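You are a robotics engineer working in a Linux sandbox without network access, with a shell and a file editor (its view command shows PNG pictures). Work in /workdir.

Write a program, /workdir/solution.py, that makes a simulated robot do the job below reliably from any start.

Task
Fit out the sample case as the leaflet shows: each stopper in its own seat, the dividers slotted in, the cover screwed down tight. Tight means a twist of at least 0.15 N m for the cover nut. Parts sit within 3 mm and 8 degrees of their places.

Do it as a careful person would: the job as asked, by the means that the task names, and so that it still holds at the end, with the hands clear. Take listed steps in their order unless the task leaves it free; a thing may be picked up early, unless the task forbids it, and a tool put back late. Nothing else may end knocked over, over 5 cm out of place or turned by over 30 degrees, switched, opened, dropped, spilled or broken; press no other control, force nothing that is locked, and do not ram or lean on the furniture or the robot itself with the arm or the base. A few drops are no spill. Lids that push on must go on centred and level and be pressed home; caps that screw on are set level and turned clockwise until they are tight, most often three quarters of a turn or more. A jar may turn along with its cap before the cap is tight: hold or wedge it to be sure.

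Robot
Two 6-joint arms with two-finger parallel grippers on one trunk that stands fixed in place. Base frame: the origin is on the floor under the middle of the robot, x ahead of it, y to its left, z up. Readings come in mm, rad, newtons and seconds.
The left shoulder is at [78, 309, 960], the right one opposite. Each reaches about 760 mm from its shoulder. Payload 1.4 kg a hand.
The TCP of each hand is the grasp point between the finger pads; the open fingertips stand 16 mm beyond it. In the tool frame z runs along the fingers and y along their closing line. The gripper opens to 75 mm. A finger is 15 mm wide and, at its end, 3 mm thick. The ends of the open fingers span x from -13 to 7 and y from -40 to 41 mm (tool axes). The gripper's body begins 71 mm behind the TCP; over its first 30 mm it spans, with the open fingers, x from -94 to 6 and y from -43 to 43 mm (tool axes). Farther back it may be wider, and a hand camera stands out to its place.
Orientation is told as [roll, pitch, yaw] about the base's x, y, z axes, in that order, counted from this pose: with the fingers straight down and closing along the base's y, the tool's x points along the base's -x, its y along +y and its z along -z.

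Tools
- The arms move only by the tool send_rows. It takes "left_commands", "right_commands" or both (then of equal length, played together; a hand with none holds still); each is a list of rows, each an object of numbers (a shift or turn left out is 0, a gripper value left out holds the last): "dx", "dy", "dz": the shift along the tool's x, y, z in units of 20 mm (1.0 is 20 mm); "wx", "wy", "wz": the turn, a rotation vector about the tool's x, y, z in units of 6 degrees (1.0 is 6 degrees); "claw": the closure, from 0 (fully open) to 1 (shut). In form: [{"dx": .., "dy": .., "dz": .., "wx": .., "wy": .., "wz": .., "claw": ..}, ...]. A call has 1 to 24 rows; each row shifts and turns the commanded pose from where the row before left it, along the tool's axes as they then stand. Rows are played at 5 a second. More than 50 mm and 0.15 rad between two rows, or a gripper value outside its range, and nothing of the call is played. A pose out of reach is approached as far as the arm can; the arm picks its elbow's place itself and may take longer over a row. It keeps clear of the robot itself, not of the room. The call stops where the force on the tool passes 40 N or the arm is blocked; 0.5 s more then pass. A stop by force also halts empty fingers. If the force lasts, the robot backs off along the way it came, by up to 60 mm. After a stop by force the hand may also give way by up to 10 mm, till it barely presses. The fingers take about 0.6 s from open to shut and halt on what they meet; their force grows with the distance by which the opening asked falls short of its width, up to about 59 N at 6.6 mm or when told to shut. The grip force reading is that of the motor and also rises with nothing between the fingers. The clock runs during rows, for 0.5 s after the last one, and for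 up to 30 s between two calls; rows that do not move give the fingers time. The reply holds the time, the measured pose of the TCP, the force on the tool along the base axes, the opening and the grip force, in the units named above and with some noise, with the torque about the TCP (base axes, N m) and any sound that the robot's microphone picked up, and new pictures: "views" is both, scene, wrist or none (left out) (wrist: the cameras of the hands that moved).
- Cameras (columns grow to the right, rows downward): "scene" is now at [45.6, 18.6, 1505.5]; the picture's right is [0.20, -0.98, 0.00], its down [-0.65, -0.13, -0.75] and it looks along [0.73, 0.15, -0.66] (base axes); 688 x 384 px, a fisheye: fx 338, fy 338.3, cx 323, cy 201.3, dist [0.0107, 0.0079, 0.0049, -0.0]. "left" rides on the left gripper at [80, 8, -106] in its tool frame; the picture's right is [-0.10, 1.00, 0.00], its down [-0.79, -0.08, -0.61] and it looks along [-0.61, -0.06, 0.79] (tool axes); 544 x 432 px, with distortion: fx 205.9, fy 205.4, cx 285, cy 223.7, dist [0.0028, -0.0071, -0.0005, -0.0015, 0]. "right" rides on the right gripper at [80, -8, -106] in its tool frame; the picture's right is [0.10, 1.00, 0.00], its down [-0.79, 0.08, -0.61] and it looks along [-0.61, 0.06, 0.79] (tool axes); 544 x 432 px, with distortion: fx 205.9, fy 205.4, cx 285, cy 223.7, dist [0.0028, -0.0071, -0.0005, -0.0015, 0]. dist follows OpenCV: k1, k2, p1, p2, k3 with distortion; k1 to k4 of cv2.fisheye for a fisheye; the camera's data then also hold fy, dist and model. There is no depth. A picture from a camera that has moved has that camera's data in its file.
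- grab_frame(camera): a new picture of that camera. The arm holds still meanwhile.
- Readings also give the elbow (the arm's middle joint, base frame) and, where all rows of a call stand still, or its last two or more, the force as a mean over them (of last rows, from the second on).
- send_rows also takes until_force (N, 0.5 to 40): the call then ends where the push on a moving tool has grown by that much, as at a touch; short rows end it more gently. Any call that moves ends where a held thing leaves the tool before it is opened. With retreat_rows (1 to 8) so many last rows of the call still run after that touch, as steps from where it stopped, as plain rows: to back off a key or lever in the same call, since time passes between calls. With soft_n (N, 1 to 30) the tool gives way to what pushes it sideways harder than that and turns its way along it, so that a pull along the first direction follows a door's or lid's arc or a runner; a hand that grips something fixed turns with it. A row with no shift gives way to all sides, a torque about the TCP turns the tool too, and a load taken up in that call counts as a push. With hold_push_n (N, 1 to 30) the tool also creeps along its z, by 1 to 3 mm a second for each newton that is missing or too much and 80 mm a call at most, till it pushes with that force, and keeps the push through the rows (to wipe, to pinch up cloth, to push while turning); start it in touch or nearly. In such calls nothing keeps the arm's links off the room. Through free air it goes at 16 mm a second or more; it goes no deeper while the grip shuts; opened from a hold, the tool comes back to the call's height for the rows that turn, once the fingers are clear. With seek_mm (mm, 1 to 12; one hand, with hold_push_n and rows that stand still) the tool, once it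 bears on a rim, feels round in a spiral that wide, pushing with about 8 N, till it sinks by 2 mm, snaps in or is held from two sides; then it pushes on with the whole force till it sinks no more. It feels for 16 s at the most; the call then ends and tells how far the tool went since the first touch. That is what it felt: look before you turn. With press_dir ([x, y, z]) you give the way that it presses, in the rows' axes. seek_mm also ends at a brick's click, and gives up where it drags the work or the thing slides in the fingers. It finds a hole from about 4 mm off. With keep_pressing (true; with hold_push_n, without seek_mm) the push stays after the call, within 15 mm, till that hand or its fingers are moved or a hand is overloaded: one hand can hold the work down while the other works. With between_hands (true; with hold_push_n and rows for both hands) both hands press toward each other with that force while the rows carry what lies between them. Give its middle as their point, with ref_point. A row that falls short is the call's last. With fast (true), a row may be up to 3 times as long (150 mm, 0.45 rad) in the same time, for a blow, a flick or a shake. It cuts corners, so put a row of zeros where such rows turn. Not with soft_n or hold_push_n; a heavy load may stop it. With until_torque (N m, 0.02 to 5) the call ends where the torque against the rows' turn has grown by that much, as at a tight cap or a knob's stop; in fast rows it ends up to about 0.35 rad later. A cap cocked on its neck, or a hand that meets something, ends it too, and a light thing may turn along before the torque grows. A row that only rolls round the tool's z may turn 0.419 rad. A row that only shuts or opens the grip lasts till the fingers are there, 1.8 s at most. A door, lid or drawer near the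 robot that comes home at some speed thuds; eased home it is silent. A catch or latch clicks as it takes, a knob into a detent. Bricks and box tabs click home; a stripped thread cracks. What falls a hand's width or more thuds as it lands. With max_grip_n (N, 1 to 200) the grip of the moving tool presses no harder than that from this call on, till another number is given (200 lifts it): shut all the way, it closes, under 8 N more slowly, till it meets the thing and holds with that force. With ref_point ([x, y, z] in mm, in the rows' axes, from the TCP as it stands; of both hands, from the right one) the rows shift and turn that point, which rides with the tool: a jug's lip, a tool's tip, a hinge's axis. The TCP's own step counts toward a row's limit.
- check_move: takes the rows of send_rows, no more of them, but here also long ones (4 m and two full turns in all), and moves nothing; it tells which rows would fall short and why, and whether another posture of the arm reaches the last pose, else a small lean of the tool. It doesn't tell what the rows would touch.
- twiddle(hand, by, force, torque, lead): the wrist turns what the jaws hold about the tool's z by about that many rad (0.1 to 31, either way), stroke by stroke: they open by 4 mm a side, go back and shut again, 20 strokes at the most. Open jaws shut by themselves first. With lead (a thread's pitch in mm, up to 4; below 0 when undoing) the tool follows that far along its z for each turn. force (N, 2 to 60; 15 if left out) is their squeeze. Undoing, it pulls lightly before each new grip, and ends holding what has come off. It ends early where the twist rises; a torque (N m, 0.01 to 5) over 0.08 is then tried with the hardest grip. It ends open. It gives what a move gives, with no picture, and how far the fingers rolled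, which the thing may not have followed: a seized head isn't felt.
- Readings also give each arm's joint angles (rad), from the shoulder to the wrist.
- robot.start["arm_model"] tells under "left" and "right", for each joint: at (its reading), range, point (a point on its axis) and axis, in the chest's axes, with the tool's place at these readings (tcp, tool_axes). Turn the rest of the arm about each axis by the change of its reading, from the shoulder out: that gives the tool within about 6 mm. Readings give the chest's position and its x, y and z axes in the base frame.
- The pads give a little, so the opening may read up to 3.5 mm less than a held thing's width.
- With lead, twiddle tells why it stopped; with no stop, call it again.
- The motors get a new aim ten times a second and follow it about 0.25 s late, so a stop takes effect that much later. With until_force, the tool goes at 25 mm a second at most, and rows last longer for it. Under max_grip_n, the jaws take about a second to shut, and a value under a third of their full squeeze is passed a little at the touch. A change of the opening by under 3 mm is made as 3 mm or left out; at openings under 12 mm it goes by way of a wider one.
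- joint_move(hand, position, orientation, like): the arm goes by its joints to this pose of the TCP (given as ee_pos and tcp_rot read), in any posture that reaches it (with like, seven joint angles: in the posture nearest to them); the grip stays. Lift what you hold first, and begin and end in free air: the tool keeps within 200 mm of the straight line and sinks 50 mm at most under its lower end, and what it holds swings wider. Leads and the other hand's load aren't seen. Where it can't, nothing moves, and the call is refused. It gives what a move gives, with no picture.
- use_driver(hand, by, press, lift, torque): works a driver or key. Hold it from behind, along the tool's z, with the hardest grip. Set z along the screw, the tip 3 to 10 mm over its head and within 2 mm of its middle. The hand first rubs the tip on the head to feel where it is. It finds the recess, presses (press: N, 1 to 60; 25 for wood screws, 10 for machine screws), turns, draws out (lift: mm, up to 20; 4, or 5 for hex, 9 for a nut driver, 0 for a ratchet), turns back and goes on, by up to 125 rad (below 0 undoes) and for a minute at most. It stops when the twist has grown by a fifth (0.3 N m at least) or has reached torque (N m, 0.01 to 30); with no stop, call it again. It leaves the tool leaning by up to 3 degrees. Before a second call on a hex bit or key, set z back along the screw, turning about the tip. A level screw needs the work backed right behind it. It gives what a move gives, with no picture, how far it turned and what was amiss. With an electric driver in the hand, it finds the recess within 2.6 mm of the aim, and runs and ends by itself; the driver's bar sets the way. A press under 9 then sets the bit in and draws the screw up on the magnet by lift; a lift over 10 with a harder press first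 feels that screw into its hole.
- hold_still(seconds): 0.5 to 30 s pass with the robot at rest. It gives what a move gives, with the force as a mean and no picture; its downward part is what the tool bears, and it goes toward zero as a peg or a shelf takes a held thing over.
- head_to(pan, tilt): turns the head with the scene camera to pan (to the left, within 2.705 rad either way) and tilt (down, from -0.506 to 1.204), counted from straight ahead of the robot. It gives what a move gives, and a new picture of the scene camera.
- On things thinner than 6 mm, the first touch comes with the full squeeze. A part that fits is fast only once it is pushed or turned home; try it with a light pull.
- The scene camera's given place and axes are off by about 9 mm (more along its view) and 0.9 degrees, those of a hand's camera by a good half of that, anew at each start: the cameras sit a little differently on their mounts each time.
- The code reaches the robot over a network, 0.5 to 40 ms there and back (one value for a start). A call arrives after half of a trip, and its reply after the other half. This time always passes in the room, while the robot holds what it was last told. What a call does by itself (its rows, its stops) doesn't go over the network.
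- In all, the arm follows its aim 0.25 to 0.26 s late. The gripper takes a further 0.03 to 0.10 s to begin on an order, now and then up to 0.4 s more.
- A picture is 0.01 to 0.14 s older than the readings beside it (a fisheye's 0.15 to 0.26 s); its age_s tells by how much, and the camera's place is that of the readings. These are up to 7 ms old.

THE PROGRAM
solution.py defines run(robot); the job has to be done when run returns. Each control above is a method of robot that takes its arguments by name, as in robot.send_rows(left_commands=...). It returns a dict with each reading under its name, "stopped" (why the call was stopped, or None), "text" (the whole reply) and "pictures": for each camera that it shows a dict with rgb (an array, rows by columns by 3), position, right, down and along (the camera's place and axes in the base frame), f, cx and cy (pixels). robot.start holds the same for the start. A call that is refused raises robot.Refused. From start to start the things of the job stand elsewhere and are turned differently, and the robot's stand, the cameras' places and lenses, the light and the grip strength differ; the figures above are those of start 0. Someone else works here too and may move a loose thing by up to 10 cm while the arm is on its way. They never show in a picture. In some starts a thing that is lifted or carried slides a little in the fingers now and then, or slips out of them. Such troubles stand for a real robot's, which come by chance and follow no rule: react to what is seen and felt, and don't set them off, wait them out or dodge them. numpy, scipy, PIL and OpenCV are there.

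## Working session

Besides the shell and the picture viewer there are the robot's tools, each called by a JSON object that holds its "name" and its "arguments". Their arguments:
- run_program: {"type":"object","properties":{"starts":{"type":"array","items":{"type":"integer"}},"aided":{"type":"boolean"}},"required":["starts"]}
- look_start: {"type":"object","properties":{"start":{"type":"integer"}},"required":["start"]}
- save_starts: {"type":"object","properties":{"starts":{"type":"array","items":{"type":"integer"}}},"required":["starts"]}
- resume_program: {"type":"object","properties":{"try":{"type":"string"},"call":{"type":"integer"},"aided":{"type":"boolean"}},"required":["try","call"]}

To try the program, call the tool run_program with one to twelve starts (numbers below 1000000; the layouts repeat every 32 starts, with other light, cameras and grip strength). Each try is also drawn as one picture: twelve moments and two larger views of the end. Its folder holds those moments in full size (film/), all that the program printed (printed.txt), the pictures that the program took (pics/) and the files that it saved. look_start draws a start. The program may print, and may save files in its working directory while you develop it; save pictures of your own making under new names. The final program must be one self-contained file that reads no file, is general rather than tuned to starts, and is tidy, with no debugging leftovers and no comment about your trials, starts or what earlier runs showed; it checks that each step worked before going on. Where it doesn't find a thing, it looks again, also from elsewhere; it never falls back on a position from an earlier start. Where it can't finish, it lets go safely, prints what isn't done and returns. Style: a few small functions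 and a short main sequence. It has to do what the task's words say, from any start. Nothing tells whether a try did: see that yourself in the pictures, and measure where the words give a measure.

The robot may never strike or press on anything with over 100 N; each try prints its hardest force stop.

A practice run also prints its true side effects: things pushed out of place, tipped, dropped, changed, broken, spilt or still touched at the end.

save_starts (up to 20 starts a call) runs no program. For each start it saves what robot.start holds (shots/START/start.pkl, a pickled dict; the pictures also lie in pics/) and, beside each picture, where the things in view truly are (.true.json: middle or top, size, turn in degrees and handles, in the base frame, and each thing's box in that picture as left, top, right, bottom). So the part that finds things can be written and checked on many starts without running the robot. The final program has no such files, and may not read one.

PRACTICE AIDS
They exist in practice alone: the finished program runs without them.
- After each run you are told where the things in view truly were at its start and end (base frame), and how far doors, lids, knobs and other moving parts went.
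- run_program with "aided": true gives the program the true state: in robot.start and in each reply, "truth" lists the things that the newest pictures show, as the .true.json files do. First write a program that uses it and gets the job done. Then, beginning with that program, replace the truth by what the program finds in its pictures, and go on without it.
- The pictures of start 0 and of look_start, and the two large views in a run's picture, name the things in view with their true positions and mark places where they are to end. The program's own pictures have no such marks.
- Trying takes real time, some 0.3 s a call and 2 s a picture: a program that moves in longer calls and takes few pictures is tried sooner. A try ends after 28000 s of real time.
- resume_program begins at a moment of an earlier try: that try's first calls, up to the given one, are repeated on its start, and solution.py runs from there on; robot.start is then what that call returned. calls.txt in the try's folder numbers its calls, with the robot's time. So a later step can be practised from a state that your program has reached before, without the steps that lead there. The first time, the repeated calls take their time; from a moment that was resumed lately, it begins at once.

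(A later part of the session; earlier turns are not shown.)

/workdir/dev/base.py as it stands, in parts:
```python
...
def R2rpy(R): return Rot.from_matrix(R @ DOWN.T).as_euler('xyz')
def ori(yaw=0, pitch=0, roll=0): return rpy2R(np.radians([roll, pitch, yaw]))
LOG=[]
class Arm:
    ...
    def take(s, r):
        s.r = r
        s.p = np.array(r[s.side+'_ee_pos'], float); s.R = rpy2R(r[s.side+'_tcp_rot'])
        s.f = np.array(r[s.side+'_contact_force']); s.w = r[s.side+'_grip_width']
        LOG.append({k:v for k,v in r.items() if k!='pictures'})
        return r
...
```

{"name": "run_program", "arguments": {"starts": [0], "aided": true}}

```text
start 0: the program ran to its end; ended at 24 s after 34 calls; force stops 0; side effects: none; picture: runs/004_start0/film.png
truly, at the start (base frame, mm): sample case middle [582.0, 12.0, 770.0], turned -90.0 degrees; long wine cork middle [457.0, -399.0, 760.0], turned -95.0 degrees; natural wine cork middle [470.0, -246.0, 760.0], turned -95.0 degrees; fat sparkling cork middle [452.0, -450.0, 763.0], turned -95.0 degrees; dark granule cork middle [465.0, -297.0, 759.0], turned -95.0 degrees; short wine cork middle [461.0, -348.0, 759.0], turned -95.0 degrees; plastic-top stopper middle [533.0, -354.0, 764.0], turned -95.0 degrees; wood-top stopper middle [524.0, -456.0, 765.0], turned -95.0 degrees; jar bung middle [542.0, -253.0, 760.0], turned -95.0 degrees; metal-top stopper middle [537.0, -303.0, 764.0], turned -95.0 degrees; tapered flask cork middle [528.0, -405.0, 764.0], turned -95.0 degrees; long divider middle [705.0, -27.0, 766.0], turned -88.0 degrees; short divider middle [642.0, -307.0, 766.0], turned -118.0 degrees; short divider middle [673.0, -324.0, 766.0], turned -118.0 degrees; short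 divider middle [705.0, -341.0, 766.0], turned -118.0 degrees; short divider middle [737.0, -358.0, 766.0], turned -118.0 degrees
truly, at the end (base frame, mm): sample case middle [582.0, 12.0, 770.0], turned -90.0 degrees; long wine cork middle [457.0, -399.0, 760.0], turned -95.0 degrees; natural wine cork middle [470.0, -246.0, 760.0], turned -95.0 degrees; fat sparkling cork middle [452.0, -450.0, 763.0], turned -95.0 degrees; dark granule cork middle [465.0, -297.0, 759.0], turned -95.0 degrees; short wine cork middle [461.0, -348.0, 759.0], turned -95.0 degrees; plastic-top stopper middle [533.0, -354.0, 764.0], turned -95.0 degrees; wood-top stopper middle [524.0, -456.0, 765.0], turned -95.0 degrees; jar bung middle [542.0, -253.0, 760.0], turned -95.0 degrees; metal-top stopper middle [537.0, -303.0, 764.0], turned -95.0 degrees; tapered flask cork middle [528.0, -405.0, 764.0], turned -95.0 degrees; long divider middle [705.0, -27.0, 766.0], turned -88.0 degrees; short divider middle [642.0, -307.0, 766.0], turned -118.0 degrees; short divider middle [673.0, -324.0, 766.0], turned -118.0 degrees; short divider middle [705.0, -341.0, 766.0], turned -118.0 degrees; short divider middle [737.0, -358.0, 766.0], turned -118.0 degrees
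.0, 773.0]}, {'name': 'metal-top stopper', 'centre': [537.0, -303.0, 764.0], 'size': [31.0, 31.0, 33.0], 'yaw': -95.0, 'tilt': 0, 'foot_top_z': [748.0, 781.0]}, {'name': 'tapered flask cork', 'centre': [528.0, -405.0, 764.0], 'size': [22.0, 22.0, 33.0], 'yaw': -95.0, 'tilt': 0, 'foot_top_z': [748.0, 781.0]}, {'name': 'long divider', 'centre': [705.0, -27.0, 766.0], 'size': [303.0, 4.0, 37.0], 'yaw': -88.0, 'tilt': 0, 'foot_top_z': [748.0, 785.0]}, {'name': 'short divider', 'centre': [642.0, -307.0, 766.0], 'size': [143.0, 4.0, 37.0], 'yaw': -118.0, 'tilt': 0, 'foot_top_z': [748.0, 785.0]}, {'name': 'short divider', 'centre': [673.0, -324.0, 766.0], 'size': [143.0, 4.0, 37.0], 'yaw': -118.0, 'tilt': 0, 'foot_top_z': [748.0, 785.0]}, {'name': 'short divider', 'centre': [705.0, -341.0, 766.0], 'size': [143.0, 4.0, 37.0], 'yaw': -118.0, 'tilt': 0, 'foot_top_z': [748.0, 785.0]}, {'name': 'short divider', 'centre': [737.0, -358.0, 766.0], 'size': [143.0, 4.0, 37.0], 'yaw': -118.0, 'tilt': 0, 'foot_top_z': [748.0, 785.0]}]
right go [560.   0. 900.] err [-123.9 -206.7   80. ] [ 0.29 -0.4   0.57] f [-4.  -1.7 -2.1]
right go [560.   0. 850.] err [-107.1 -180.7  113.2] [ 0.29 -0.63  0.63] f [-4.  -2.2 -2. ]
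right go [580.   0. 850.] err [-126.9 -180.1  113.6] [  0.32 -25.69   0.11] f [-3.9 -1.4 -0.4]
right go [600.   0. 900.] err [-141.  -175.1   58.6] [ 0.51 -0.92 -0.11] f [-5.  -2.1 -2.3]
right go [700.   0. 900.] err [-235.  -168.6   56.5] [ 0.6  13.17  0.32] f [-5.2 -1.4 -1.4]
right go [740.   0. 880.] err [-268.  -165.6   72.9] [ 0.68 17.48  0.13] f [-4.6 -1.5 -2. ]
right go [ 740. -100.  880.] err [-259.4  -62.8   69.6] [ 0.97 16.5   0.09] f [-5.3 -2.9 -1.9]
right go [ 740. -100.  950.] err [-2.55e+02 -6.18e+01 -2.00e-01] [ 1.2  15.82  0.14] f [-4.7 -1.7 -0.4]
right go [740.   0. 950.] err [-2.539e+02 -1.609e+02 -2.000e-01] [ 1.18 15.53  0.26] f [-3.5 -1.7  0.4]
right go [ 500. -350.  900.] err [-2.6  5.7  0.1] [-0.46  0.18 -1.37] f [-6.4  0.  -0.5]
right go [ 500. -350.  830.] err [ 3.4 -0.3  4.5] [-0.51 -0.17  0.63] f [0.3 0.  0.8]
right go [ 670. -330.  850.] err [-122.5  -22.   -15.7] [-0.72 -2.64  1.07] f [-1.2  0.   0.3]
left go [550. 330. 900.] err [-41.1  16.6   8.3] [ 0.11 -0.97 -0.51] f [-5.  -0.3 -1.1]
left go [450. 100. 900.] err [ 0.  -2.9  6.5] [-0.69  0.29 -0.28] f [-4.9  1.7 -1.5]
left go [440.  60. 810.] err [3.3 2.3 6.2] [-0.29  0.8   0.29] f [ 0.   0.3 -0.3]
left go [450. 100. 900.] err [ -4.7  -2.  -23.8] [0.91 0.93 1.25] f [-0.4  0.1 -1. ]
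```

```bash
cd /workdir/runs/004_start0; ls . pics film; cut -c1-600 printed.txt | head -70; cut -c1-400 calls.txt | head -20
```

```text
.:
calls.txt
film
film.png
h0.pkl
pics
printed.txt
s0.pkl
s1.pkl
s10.pkl
s11.pkl
s12.pkl
s13.pkl
s2.pkl
s3.pkl
s4.pkl
s5.pkl
s6.pkl
s7.pkl
s8.pkl
s9.pkl
solution.py

film:
00_0s.png
01_0s.png
02_5s.png
03_5s.png
04_11s.png
05_11s.png
06_17s.png
07_17s.png
08_23s.png
09_23s.png
10_24s.png
11_24s.png

pics:
000_left.json
000_left.png
000_right.json
000_right.png
000_scene.json
000_scene.png
004_right.json
004_right.png
007_right.json
007_right.png
009_right.json
009_right.png
011_right.json
011_right.png
014_right.json
014_right.png
016_right.json
016_right.png
018_right.json
018_right.png
021_right.json
021_right.png
023_right.json
023_right.png
025_right.json
025_right.png
027_right.json
027_right.png
029_right.json
029_right.png
030_scene.json
030_scene.png
032_left.json
032_left.png
036_left.json
036_left.png
/workdir/runs/004_start0 ['.link', 'solution.py', 'printed.txt', 'pics']
['Refused', 'start']
right go [ 450. -200. 1000.] err [-29.5 -39.3  -5. ] [ 0.64 -1.03  0.69] f [-5.  -0.5 -1.5]
t: 2.9
left_ee_pos: [281.9, 427.8, 960.4]
left_tcp_rot: [0.002, 0.018, 0.009]
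left_contact_force: [0.5, -0.8, 0.3]
left_moment: [-0.01, 0.01, 0.0]
left_grip_width: 75.0
left_grasp_force: 0.1
left_joint angles: [-0.443, 0.105, 0.0, 1.796, 1.257, 1.58, -0.435]
left_elbow: [103.0, 320.2, 1222.8]
right_ee_pos: [420.5, -239.3, 995.0]
right_tcp_rot: [0.011, -0.018, 0.012]
right_contact_force: [-5.0, -0.5, -1.5]
right_moment: [0.03, -0.02, 0.03]
right_grip_width: 75.0
right_grasp_force: 0.1
right_joint angles: [0.147, 0.55, 0.0, 1.059, 1.515, 1.564, 0.134]
right_elbow: [215.9, -277.0, 1185.1]
right hand out of reach, approached as far as the arm can: row 12 (row 12: joint 4 at its end (1 is at the shoulder); short by 19.0 mm and 0.0 rad)
right joints allow a turn about the tool's z of: [1.92, -2.269]
chest position: [0.1, -0.1, 960.0]
chest axes: [[1.0, 0.0, 0.0], [0.0, 1.0, 0.0], [0.0, 0.0, 1.0]]
head pan, tilt: [0.201, 0.726]
[ 419.  -239.5  995.3]
[ 419.  -239.5  995.3]
taken
dict_keys(['stopped', 'text', 'taken', 'truth', 'pictures'])
[{'name': 'sample case', 'centre': [582.0, 12.0, 770.0], 'size': [332.0, 156.0, 60.0], 'yaw': -90.0, 'tilt': 0, 'foot_top_z': [740.0, 800.0]}, {'name': 'long wine cork', 'centre': [457.0, -399.0, 760.0], 'size': [25.0, 25.0, 54.0], 'yaw': -95.0, 'tilt': 90, 'foot_top_z': [748.0, 773.0]}, {'name': 'natural wine cork', 'centre': [470.0, -246.0, 760.0], 'size': [24.0, 24.0, 45.0], 'yaw': -95.0, 'tilt': 90, 'foot_top_z': [748.0, 772.0]}, {'name': 'fat sparkling cork', 'centre': [452.0, -450.0, 763.0], 'size': [30.0, 30.0, 48.0], 'yaw': -95.0, 'tilt': 90, 'foot_top_z': [748.0, 778.0]}, {'name': 'da
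right go [560.   0. 900.] err [-123.9 -206.7   80. ] [ 0.29 -0.4   0.57] f [-4.  -1.7 -2.1]
right go [560.   0. 850.] err [-107.1 -180.7  113.2] [ 0.29 -0.63  0.63] f [-4.  -2.2 -2. ]
right go [580.   0. 850.] err [-126.9 -180.1  113.6] [  0.32 -25.69   0.11] f [-3.9 -1.4 -0.4]
right go [600.   0. 900.] err [-141.  -175.1   58.6] [ 0.51 -0.92 -0.11] f [-5.  -2.1 -2.3]
right go [700.   0. 900.] err [-235.  -168.6   56.5] [ 0.6  13.17  0.32] f [-5.2 -1.4 -1.4]
right go [740.   0. 880.] err [-268.  -165.6   72.9] [ 0.68 17.48  0.13] f [-4.6 -1.5 -2. ]
right go [ 740. -100.  880.] err [-259.4  -62.8   69.6] [ 0.97 16.5   0.09] f [-5.3 -2.9 -1.9]
right go [ 740. -100.  950.] err [-2.55e+02 -6.18e+01 -2.00e-01] [ 1.2  15.82  0.14] f [-4.7 -1.7 -0.4]
right go [740.   0. 950.] err [-2.539e+02 -1.609e+02 -2.000e-01] [ 1.18 15.53  0.26] f [-3.5 -1.7  0.4]
right go [ 500. -350.  900.] err [-2.6  5.7  0.1] [-0.46  0.18 -1.37] f [-6.4  0.  -0.5]
right go [ 500. -350.  830.] err [ 3.4 -0.3  4.5] [-0.51 -0.17  0.63] f [0.3 0.  0.8]
right go [ 670. -330.  850.] err [-122.5  -22.   -15.7] [-0.72 -2.64  1.07] f [-1.2  0.   0.3]
left go [550. 330. 900.] err [-41.1  16.6   8.3] [ 0.11 -0.97 -0.51] f [-5.  -0.3 -1.1]
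left go [450. 100. 900.] err [ 0.  -2.9  6.5] [-0.69  0.29 -0.28] f [-4.9  1.7 -1.5]
left go [440.  60. 810.] err [3.3 2.3 6.2] [-0.29  0.8   0.29] f [ 0.   0.3 -0.3]
left go [450. 100. 900.] err [ -4.7  -2.  -23.8] [0.91 0.93 1.25] f [-0.4  0.1 -1. ]
1 2.9 s send_rows
2 3.7 s send_rows
3 4.4 s send_rows
4 4.4 s grab_frame
5 5.3 s send_rows
6 5.3 s grab_frame
7 6.3 s send_rows
8 6.3 s grab_frame
9 7.0 s send_rows
10 7.0 s grab_frame
11 7.8 s send_rows
12 8.5 s send_rows
13 8.5 s grab_frame
14 9.2 s send_rows
15 9.2 s grab_frame
16 10.0 s send_rows
17 10.0 s grab_frame
18 10.7 s send_rows
19 10.7 s grab_frame
20 11.4 s send_rows
```

View /workdir/runs/004_start0/film.png

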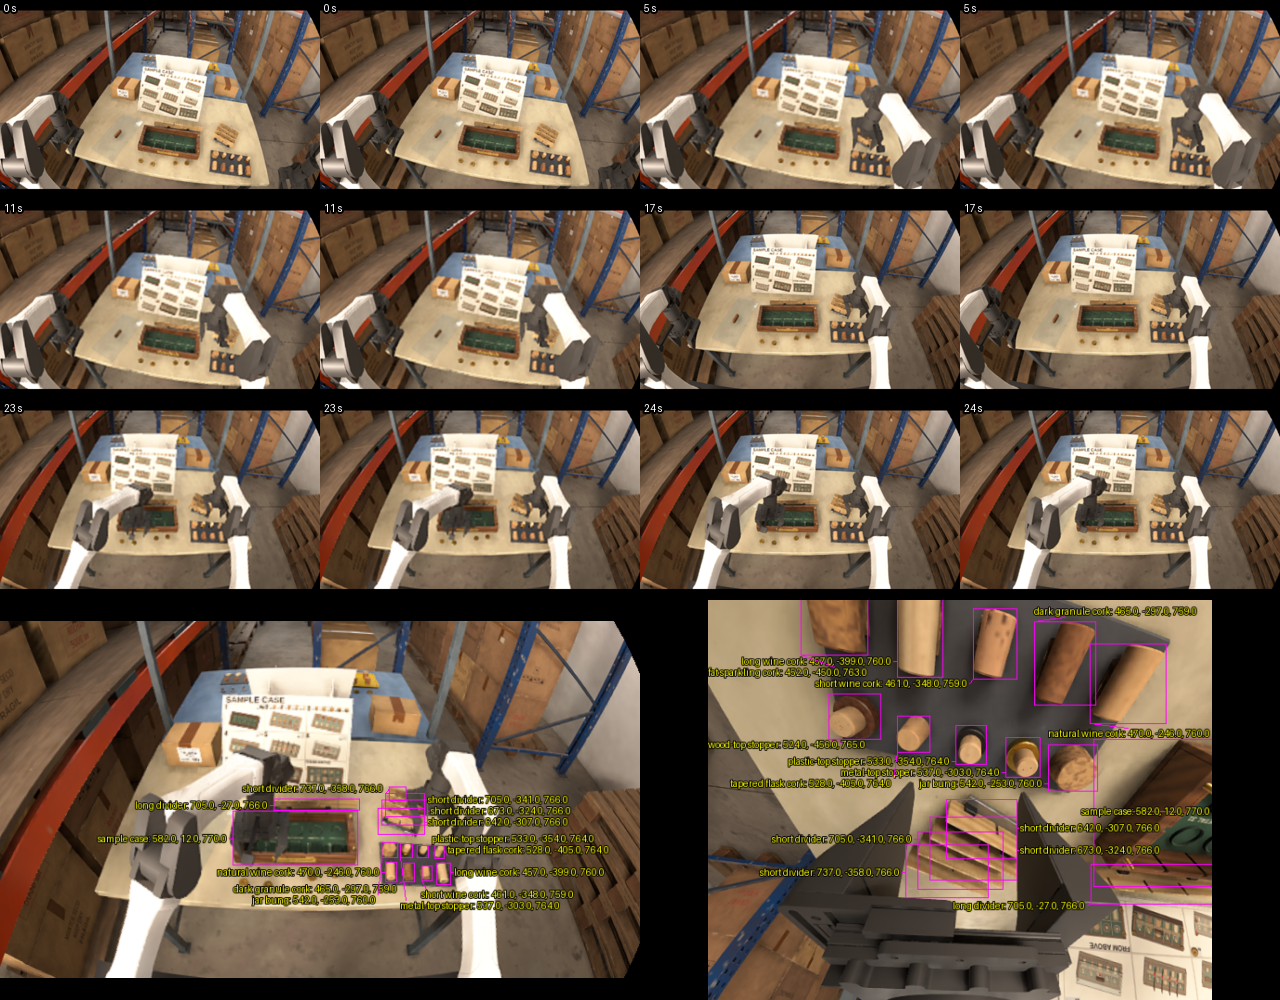

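```bash
cd /workdir && cat > dev/kin.py <<'EOF'
import numpy as np, pickle
from scipy.spatial.transform import Rotation as Rot
from base import *
class Kin:
    def __init__(s, start, side):
        m=start['arm_model'][side]
        idx=[0,1,3,4,5,6]
        s.at=np.array(m['at'])[idx]; s.rng=np.array(m['range'])[idx]
        C=np.array(start['chest position'])
        s.pt=np.array(m['point'])[idx]+C; s.ax=np.array(m['axis'])[idx]; s.ax/=np.linalg.norm(s.ax,axis=1)[:,None]
        s.tcp=np.array(m['tcp'])+C; s.R0=np.array(m['tool_axes']).T
        u,_,vt=np.linalg.svd(s.R0); s.R0=u@vt
    def fk(s,q,jac=False):
        R=np.eye(3); t=np.zeros(3); A=[];P=[]
        for i in range(6):
            A.append(R@s.ax[i]); P.append(R@s.pt[i]+t)
            Ri=cv2.Rodrigues(s.ax[i]*(q[i]-s.at[i]))[0]
            t=t+R@(s.pt[i]-Ri@s.pt[i]); R=R@Ri
        p=R@s.tcp+t; Rt=R@s.R0
        if jac:
            A=np.array(A);P=np.array(P)
            return p,Rt,np.vstack([np.cross(A,p-P).T,A.T]),P
        return p,Rt
    def ik(s,p,R,q=None,it=60):
        q=(s.at if q is None else q).copy()
        for k in range(it):
            pp,RR,J,_=s.fk(q,True)
            e=np.r_[p-pp,200*cv2.Rodrigues(R@RR.T)[0].ravel()]
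            if np.linalg.norm(e)<0.05: break
            J=J.copy();J[3:]*=200
            dq=np.linalg.solve(J.T@J+25*np.eye(6),J.T@e)
            dq*=min(1,0.4/np.abs(dq).max())
            q=np.clip(q+dq,s.rng[:,0],s.rng[:,1])
        return q,np.linalg.norm(e)
EOF
cat > tmp/reach.py <<'EOF'
import sys; sys.path.insert(0,'dev')
from kin import *
st=pickle.load(open('shots/0/start.pkl','rb'))
K=Kin(st,'right')
print(K.pt, np.linalg.norm(np.diff(K.pt,axis=0),axis=1))
print(K.fk(np.array([0.147, 0.55, 1.059, 1.515, 1.564, 0.134])))
print('max radial reach (from 60,-300) vs z and pitch(out)')
for pit in [0,5,10,15,20,25,30,35,40,45,50,60]:
    row=[]
    for z in [750,770,790,820,850,880,920,960]:
        best=0;q=None
        for r in range(300,800,5):
            q,e=K.ik(np.array([60+r,-300,z]),ori(0,-pit),q)
            if e<0.5: best=r; qb=q
            elif best: break
        row.append(best)
    print(pit,row, np.round(qb,2))
EOF
python3 tmp/reach.py
```

```text
[[  60.1 -300.1  919.1]
 [  75.2 -313.3  960. ]
 [  92.5 -328.5 1223. ]
 [ 281.6 -494.1 1201.8]
 [ 310.9 -519.8 1127.5]
 [ 280.8 -493.8 1092.5]] [ 45.55282648 264.00630674 252.25306737  83.90154945  52.98122309]
(array([ 420.90205516, -239.58766468,  994.70055591]), array([[-0.99978041, -0.0130985 ,  0.01635746],
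       [-0.01294739,  0.99987284,  0.00931011],
       [-0.01647733,  0.00909628, -0.99982286]]))
max radial reach (from 60,-300) vs z and pitch(out)
0 [490, 490, 485, 480, 475, 460, 440, 405] [0.   0.76 0.86 1.52 1.57 0.  ]
5 [510, 510, 505, 500, 495, 485, 465, 440] [0.   0.87 0.66 1.53 1.57 0.  ]
10 [530, 530, 530, 520, 515, 505, 490, 465] [0.   0.9  0.58 1.48 1.57 0.  ]
15 [555, 550, 550, 545, 535, 530, 515, 490] [0.   0.95 0.51 1.43 1.57 0.  ]
20 [575, 575, 570, 565, 560, 550, 535, 515] [0.   0.99 0.43 1.37 1.57 0.  ]
25 [595, 595, 590, 585, 580, 570, 560, 540] [0.   1.04 0.35 1.32 1.57 0.  ]
30 [615, 615, 615, 610, 605, 595, 580, 565] [0.   1.11 0.24 1.27 1.57 0.  ]
35 [635, 635, 635, 630, 625, 615, 605, 585] [0.   1.02 0.44 1.06 1.57 0.  ]
40 [655, 655, 655, 650, 645, 640, 625, 610] [0.   1.07 0.39 0.98 1.57 0.  ]
45 [675, 675, 670, 670, 665, 660, 650, 635] [0.   1.17 0.24 0.94 1.57 0.  ]
50 [690, 690, 690, 690, 685, 680, 670, 655] [0.   1.12 0.4  0.75 1.57 0.  ]
60 [720, 720, 720, 720, 720, 715, 705, 695] [0.   1.16 0.44 0.5  1.57 0.  ]
```

```bash
cd /workdir && cat > dev/mont.py <<'EOF'
import sys,cv2,numpy as np
# usage: mont.py out cols scale files...
out,cols,sc=sys.argv[1],int(sys.argv[2]),float(sys.argv[3])
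ims=[]
for f in sys.argv[4:]:
    im=cv2.imread(f)
    if 'scene' not in f and im.shape[0]==432: im=im[::-1,::-1].copy()
    im=cv2.resize(im,None,fx=sc,fy=sc,interpolation=cv2.INTER_CUBIC if sc>1 else cv2.INTER_AREA)
    cv2.putText(im,f.split('/')[-1][:-4],(3,14),0,0.5,(0,255,255),1)
    ims.append(im)
H=max(i.shape[0] for i in ims);W=max(i.shape[1] for i in ims)
ims=[cv2.copyMakeBorder(i,0,H-i.shape[0],0,W-i.shape[1],0) for i in ims]
while len(ims)%cols: ims.append(ims[0]*0)
cv2.imwrite(out,np.vstack([np.hstack(ims[i:i+cols]) for i in range(0,len(ims),cols)]))
EOF
P=runs/004_start0/pics; python3 dev/mont.py tmp/a.png 2 1.7 $P/027_right.png $P/029_right.png $P/032_left.png $P/036_left.png
```

```text
(no output)
```

View /workdir/tmp/a.png

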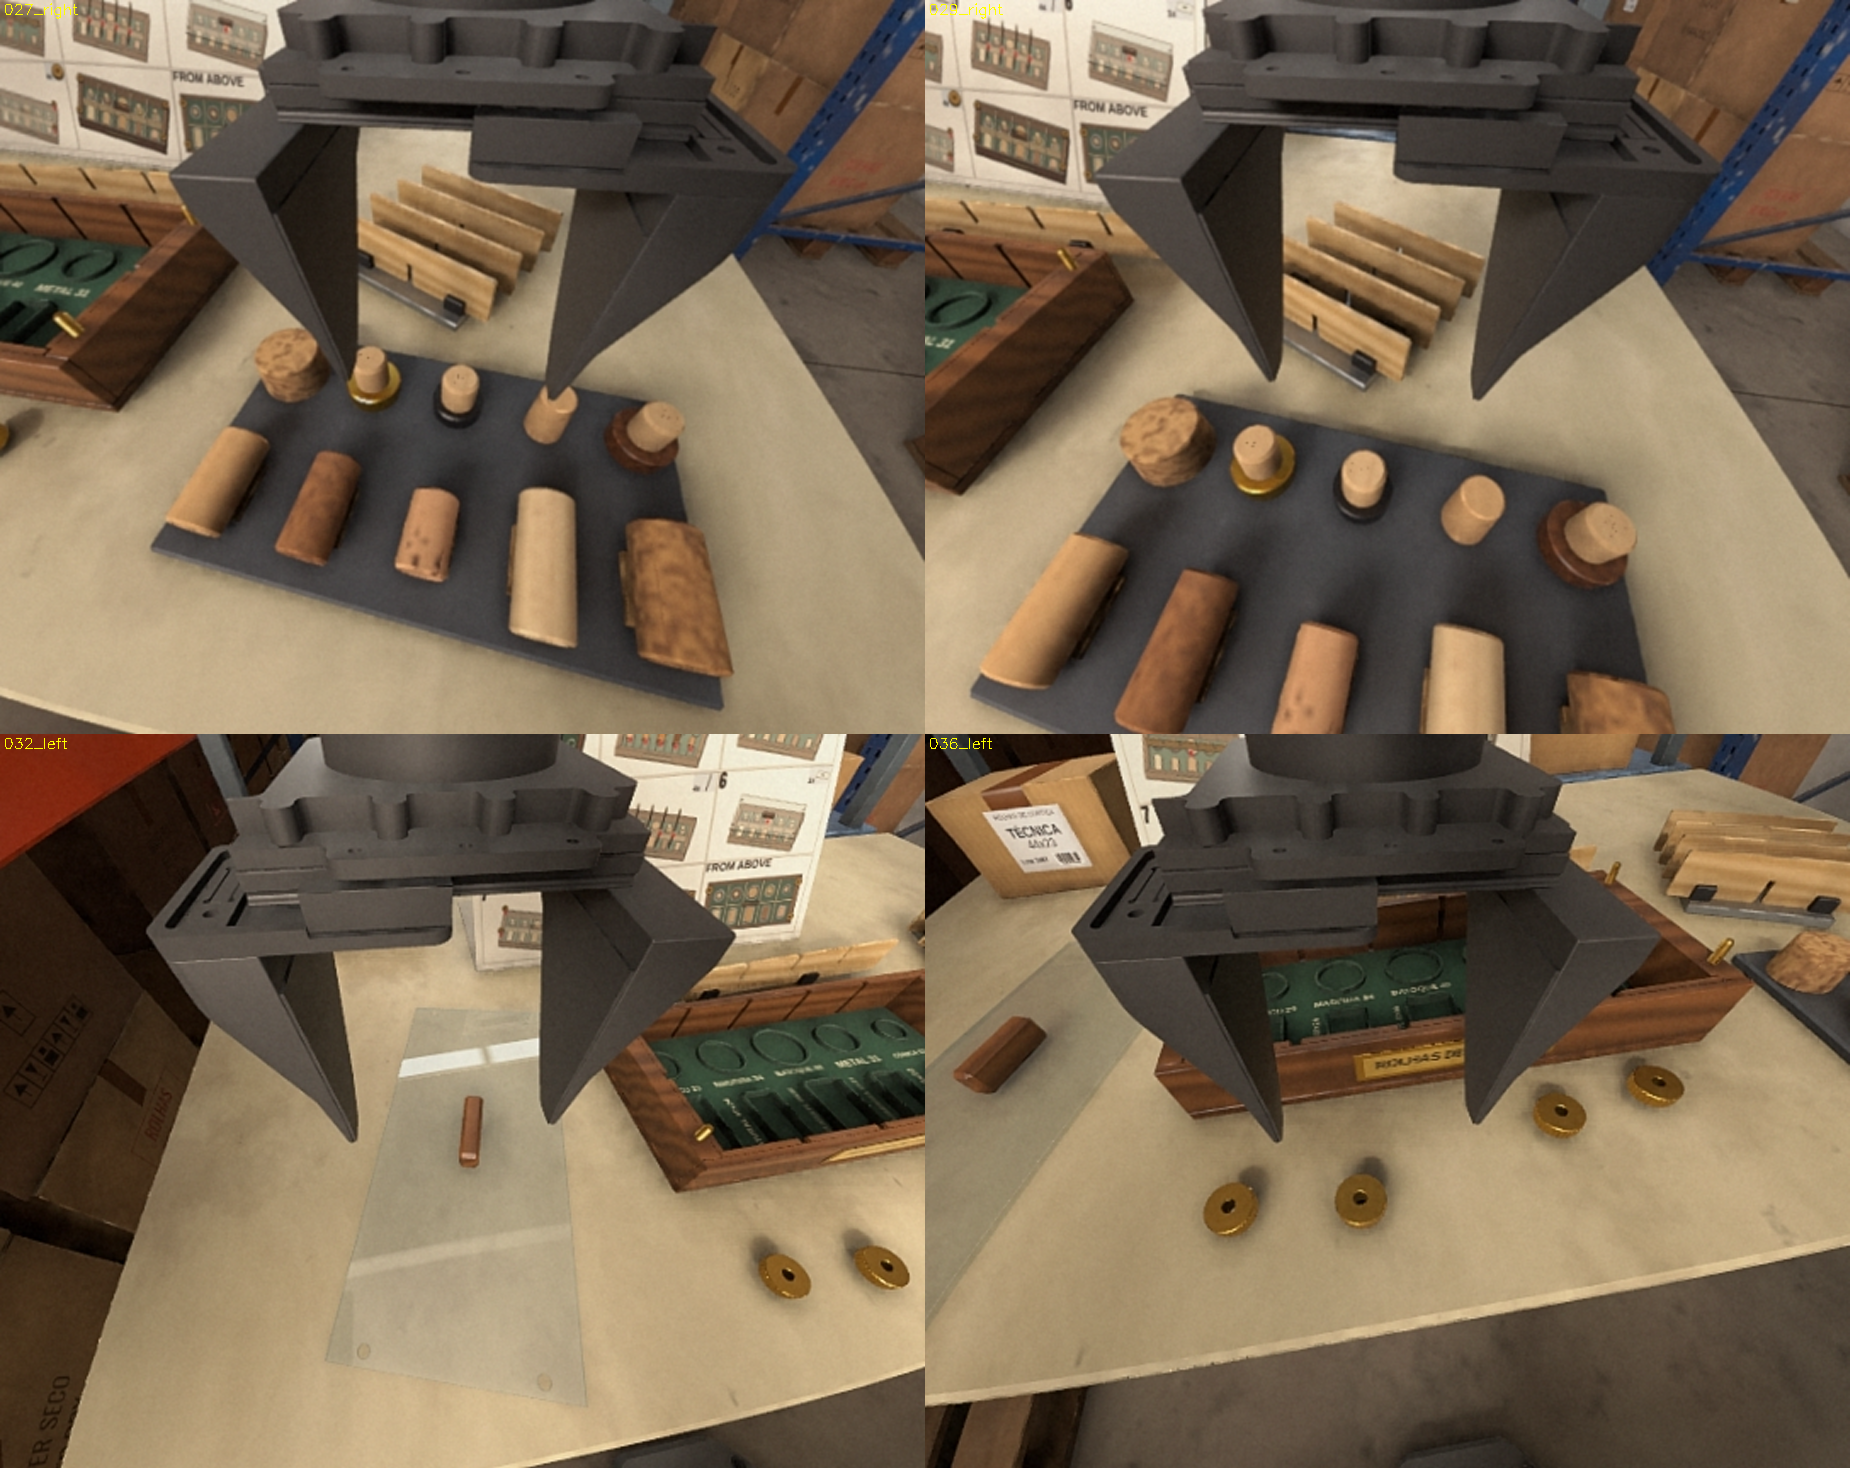

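```bash
cd /workdir && cat > dev/e2.py <<'EOF'
def aim(side, p, tilt, roll=0, az=None):
    """tool leaning outward by tilt, rolled about its own axis"""
    b=np.array([60,300 if side=='left' else -300])
    if az is None: az=np.degrees(np.arctan2(p[1]-b[1],p[0]-b[0]))
    return ori(az,-tilt)@Rot.from_euler('z',-roll,degrees=True).as_matrix()
POSES=[('right',[560,-200,900],30,0,None,'a0'),
 ('right',[640,-60,900],52,0,None,'a1'),
 ('right',[740,-120,900],75,0,None,'a2'),
 ('right',[760,-80,880],85,0,None,'a3'),
 ('right',[740,-100,930],75,90,None,'a4'),
 ('right',[740,-100,930],75,-90,None,'a5'),
 ('right',[620,-200,880],30,90,None,'a6'),
 ('right',[600,-130,850],25,100,None,'a7'),
 ('right',[570,-60,850],25,100,None,'a8'),
 ('right',[570,-60,850],25,-100,None,'a9'),
 ('right',[570,-60,850],35,0,None,'a10'),
 ('right',[600,-40,850],45,0,None,'a11'),
 ('right',[600,-300,900],30,0,None,'a12'),
 ('right',[640,-300,830],35,0,None,'a13'),
 ('right',[680,-330,850],35,90,None,'a14'),
 ('right',[680,-300,850],35,-90,None,'a15'),
 ('right',[500,-350,900],0,0,None,'a16'),
 ('left',[450,300,920],0,0,None,'b0'),
 ('left',[640,60,900],52,0,None,'b1'),
 ('left',[750,120,880],80,0,None,'b2'),
 ('left',[600,130,850],25,-100,None,'b3'),
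 ('left',[570,60,850],25,-100,None,'b4'),
 ('left',[570,60,850],25,100,None,'b5'),
 ('left',[570,60,850],35,0,None,'b6'),
 ('left',[560,300,850],20,0,None,'b7'),
 ('left',[560,340,800],20,0,None,'b8'),
 ('left',[560,340,820],5,90,None,'b9'),
]
def run(robot):
    A=dict(left=Arm(robot,'left'), right=Arm(robot,'right'))
    for side,p,t,roll,az,name in POSES:
        a=A[side]; a.take(LOG[-1]) if 'left_ee_pos' in LOG[-1] else None
        R=aim(side,p,t,roll,az)
        try:
            r=a.take(robot.joint_move(hand=side,position=[float(x) for x in p],orientation=[float(x) for x in R2rpy(R)]))
            print(name,np.round(a.p-p,1),np.round(np.degrees(Rot.from_matrix(a.R@R.T).as_rotvec()),2),r['stopped'],r['t'])
            s=robot.grab_frame(camera=side)
            s['read']={k:v for k,v in r.items() if k!='pictures'}
            pickle.dump(s,open(name+'.pkl','wb'))
            cv2.imwrite(name+'.png',s['pictures'][side]['rgb'][:,:,::-1])
        except robot.Refused as e: print(name,'refused',e)
EOF
cat > tmp/chk.py <<'EOF'
import sys; sys.path.insert(0,'dev')
from kin import *
exec(open('dev/e2.py').read())
st=pickle.load(open('shots/0/start.pkl','rb'))
K={s:Kin(st,s) for s in ['left','right']}
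for side,p,t,roll,az,name in POSES:
    R=aim(side,p,t,roll,az)
    q,e=K[side].ik(np.array(p,float),R,it=200)
    print(name,round(e,1),np.round(q,2),'cam',np.round(p+R@[80,0,-106]))
EOF
python3 tmp/chk.py; cat dev/base.py dev/e2.py > solution.py
```

```text
a0 0.0 [0.2  0.65 1.33 0.64 1.57 0.  ] cam [ 440. -224.  952.]
a1 0.0 [0.39 0.85 1.17 0.22 1.57 0.  ] cam [ 517. -111.  902.]
a2 0.0 [ 0.26  1.03  1.14 -0.34  1.57  0.  ] cam [ 621. -151.  850.]
a3 0.0 [ 0.3   1.23  1.01 -0.58  1.57  0.  ] cam [ 653. -114.  810.]
a4 0.0 [ 0.37  1.04  1.19 -0.39  1.65 -1.55] cam [ 664. -206.  957.]
a5 0.0 [ 0.21  1.04  1.19 -0.39  1.49  1.55] cam [619. -52. 957.]
a6 0.0 [ 0.27  0.78  1.27  0.57  1.62 -1.49] cam [ 582. -288.  972.]
a7 0.0 [ 0.39  0.85  1.25  0.61  1.61 -1.66] cam [ 593. -215.  952.]
a8 0.0 [ 0.53  0.83  1.27  0.6   1.61 -1.66] cam [ 574. -145.  952.]
a9 0.0 [0.35 0.83 1.27 0.6  1.53 1.67] cam [507.  -2. 952.]
a10 0.0 [0.44 0.85 1.22 0.47 1.57 0.  ] cam [ 456. -114.  891.]
a11 0.0 [0.45 0.87 1.27 0.22 1.57 0.  ] cam [481. -97. 868.]
a12 0.0 [0.   0.78 1.1  0.74 1.57 0.  ] cam [ 478. -300.  952.]
a13 0.0 [0.   0.94 1.12 0.47 1.57 0.  ] cam [ 514. -300.  871.]
a14 0.0 [ 0.04  0.98  1.07  0.48  1.62 -1.5 ] cam [ 615. -407.  937.]
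a15 0.0 [-0.08  0.98  1.07  0.48  1.52  1.5 ] cam [ 619. -220.  937.]
a16 0.0 [-0.11  0.96  0.74  1.44  1.57  0.  ] cam [ 421. -341. 1006.]
b0 0.0 [-0.    0.66  1.18  1.3   1.57 -0.  ] cam [ 370.  300. 1026.]
b1 0.0 [0.39 0.85 1.17 0.22 1.57 0.  ] cam [517. 111. 902.]
b2 0.0 [ 0.26  1.12  1.15 -0.52  1.57  0.  ] cam [636. 150. 820.]
b3 0.0 [ 0.39  0.84  1.25  0.61  1.61 -1.67] cam [593. 215. 952.]
b4 0.0 [ 0.53  0.83  1.27  0.6   1.61 -1.66] cam [574. 145. 952.]
b5 0.0 [0.35 0.83 1.27 0.6  1.53 1.66] cam [507.   2. 952.]
b6 0.0 [0.44 0.84 1.22 0.47 1.57 0.  ] cam [456. 114. 891.]
b7 0.0 [-0.    0.81  1.2   0.78  1.57 -0.  ] cam [449. 300. 922.]
b8 0.0 [-0.08  0.88  1.28  0.63  1.57 -0.  ] cam [449. 331. 872.]
b9 0.0 [-0.17  0.96  1.06  1.03  1.56  1.48] cam [557. 260. 926.]
```

{"name": "run_program", "arguments": {"starts": [0]}}

```text
start 0: the program ran to its end; ended at 33 s after 54 calls; force stops 0; side effects: none; picture: runs/005_start0/film.png
truly, at the start (base frame, mm): sample case middle [582.0, 12.0, 770.0], turned -90.0 degrees; long wine cork middle [457.0, -399.0, 760.0], turned -95.0 degrees; natural wine cork middle [470.0, -246.0, 760.0], turned -95.0 degrees; fat sparkling cork middle [452.0, -450.0, 763.0], turned -95.0 degrees; dark granule cork middle [465.0, -297.0, 759.0], turned -95.0 degrees; short wine cork middle [461.0, -348.0, 759.0], turned -95.0 degrees; plastic-top stopper middle [533.0, -354.0, 764.0], turned -95.0 degrees; wood-top stopper middle [524.0, -456.0, 765.0], turned -95.0 degrees; jar bung middle [542.0, -253.0, 760.0], turned -95.0 degrees; metal-top stopper middle [537.0, -303.0, 764.0], turned -95.0 degrees; tapered flask cork middle [528.0, -405.0, 764.0], turned -95.0 degrees; long divider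 middle [705.0, -27.0, 766.0], turned -88.0 degrees; short divider middle [642.0, -307.0, 766.0], turned -118.0 degrees; short divider middle [673.0, -324.0, 766.0], turned -118.0 degrees; short divider middle [705.0, -341.0, 766.0], turned -118.0 degrees; short divider middle [737.0, -358.0, 766.0], turned -118.0 degrees
truly, at the end (base frame, mm): sample case middle [586.0, 9.0, 770.0], turned -91.0 degrees; long wine cork middle [457.0, -399.0, 760.0], turned -95.0 degrees; natural wine cork middle [470.0, -246.0, 760.0], turned -95.0 degrees; fat sparkling cork middle [452.0, -450.0, 763.0], turned -95.0 degrees; dark granule cork middle [465.0, -297.0, 759.0], turned -95.0 degrees; short wine cork middle [461.0, -348.0, 759.0], turned -95.0 degrees; plastic-top stopper middle [533.0, -354.0, 764.0], turned -95.0 degrees; wood-top stopper middle [524.0, -456.0, 765.0], turned -95.0 degrees; jar bung middle [542.0, -253.0, 760.0], turned -95.0 degrees; metal-top stopper middle [537.0, -303.0, 764.0], turned -95.0 degrees; tapered flask cork middle [528.0, -405.0, 764.0], turned -95.0 degrees; long divider middle [705.0, -27.0, 766.0], turned -88.0 degrees; short divider middle [642.0, -307.0, 766.0], turned -118.0 degrees; short divider middle [673.0, -324.0, 766.0], turned -118.0 degrees; short divider middle [705.0, -341.0, 766.0], turned -118.0 degrees; short divider middle [737.0, -358.0, 766.0], turned -118.0 degrees
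a0 [-12.    6.5  -0.5] [-0.99  1.39  3.05] None 1.3
a1 [-19.6   3.  -10.8] [-1.56  3.67  1.24] None 2.2
a2 [-11.1 -11.6 -21.5] [-1.51  5.23 -0.48] None 3.2
a3 [-5.6 -2.8 -7.2] [-1.02  3.01 -0.08] None 4.1
a4 [ 3.5  0.  -7.5] [ 4.68  0.1  -0.61] None 5.3
a5 [  1.    1.6 -15. ] [-3.85 -0.74  0.72] None 7.2
a6 [  4.8  -1.  -11. ] [ 2.51 -0.11 -3.3 ] None 9.0
a7 [ 2.3  4.5 13.4] [ 1.7  -1.88 -1.51] None 9.9
a8 [0.8 5.3 8. ] [ 0.89 -0.75 -0.04] None 10.7
a9 [0.4 1.8 5.8] [-1.72 -1.85  3.34] None 12.6
a10 [-7.7  0.6  2.3] [ 2.38  2.03 -3.56] None 14.0
a11 [-0.3 -4.2 14.3] [ 0.49  0.57 -0.62] None 14.8
a12 [  8.5 -24.4 -10.6] [-0.52 -1.27 -2.98] None 15.8
a13 [-7.7  0.   3.3] [-0.09  1.83 -0.35] None 16.7
a14 [-5.5 -0.8  4.6] [ 2.97 -0.24 -3.52] None 18.0
a15 [-3.6  1.8  5.4] [-2.69 -0.19  3.03] None 19.8
a16 [ 7.7  6.6 -7.5] [ 0.47 -1.52 -4.11] None 21.1
b0 [ 0.8 -3.7 -1.2] [-0.13 -0.63 -2.69] None 22.2
b1 [-22.4  -8.2 -10.4] [ 1.39  4.43 -1.42] None 23.4
b2 [ -8.7  11.  -23.9] [1.   5.96 0.8 ] None 24.4
b3 [ 8.7 -7.9 -2.8] [-3.47 -1.71  3.29] None 25.7
b4 [ -2.7  -7.  -11.9] [ 0.08  0.88 -0.34] None 26.6
b5 [ -2.3   0.9 -15. ] [ 2.2   0.23 -3.  ] None 28.5
b6 [-11.2  -0.2 -16.5] [-1.53  3.91  3.39] None 29.8
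b7 [  0.4  21.5 -17.2] [0.53 0.59 2.37] None 30.9
b8 [-1.1  1.3 12.2] [0.16 0.02 0.01] None 31.6
b9 [1.5 1.8 7.7] [ 1.17 -1.83 -4.29] None 32.9
```

```bash
cd /workdir; P=runs/005_start0; python3 dev/mont.py tmp/a.png 2 1.8 $P/a1.png $P/a2.png $P/a3.png $P/b2.png;  python3 dev/mont.py tmp/b.png 2 1.8 $P/a7.png $P/a8.png $P/b3.png $P/b4.png
```

```text
(no output)
```

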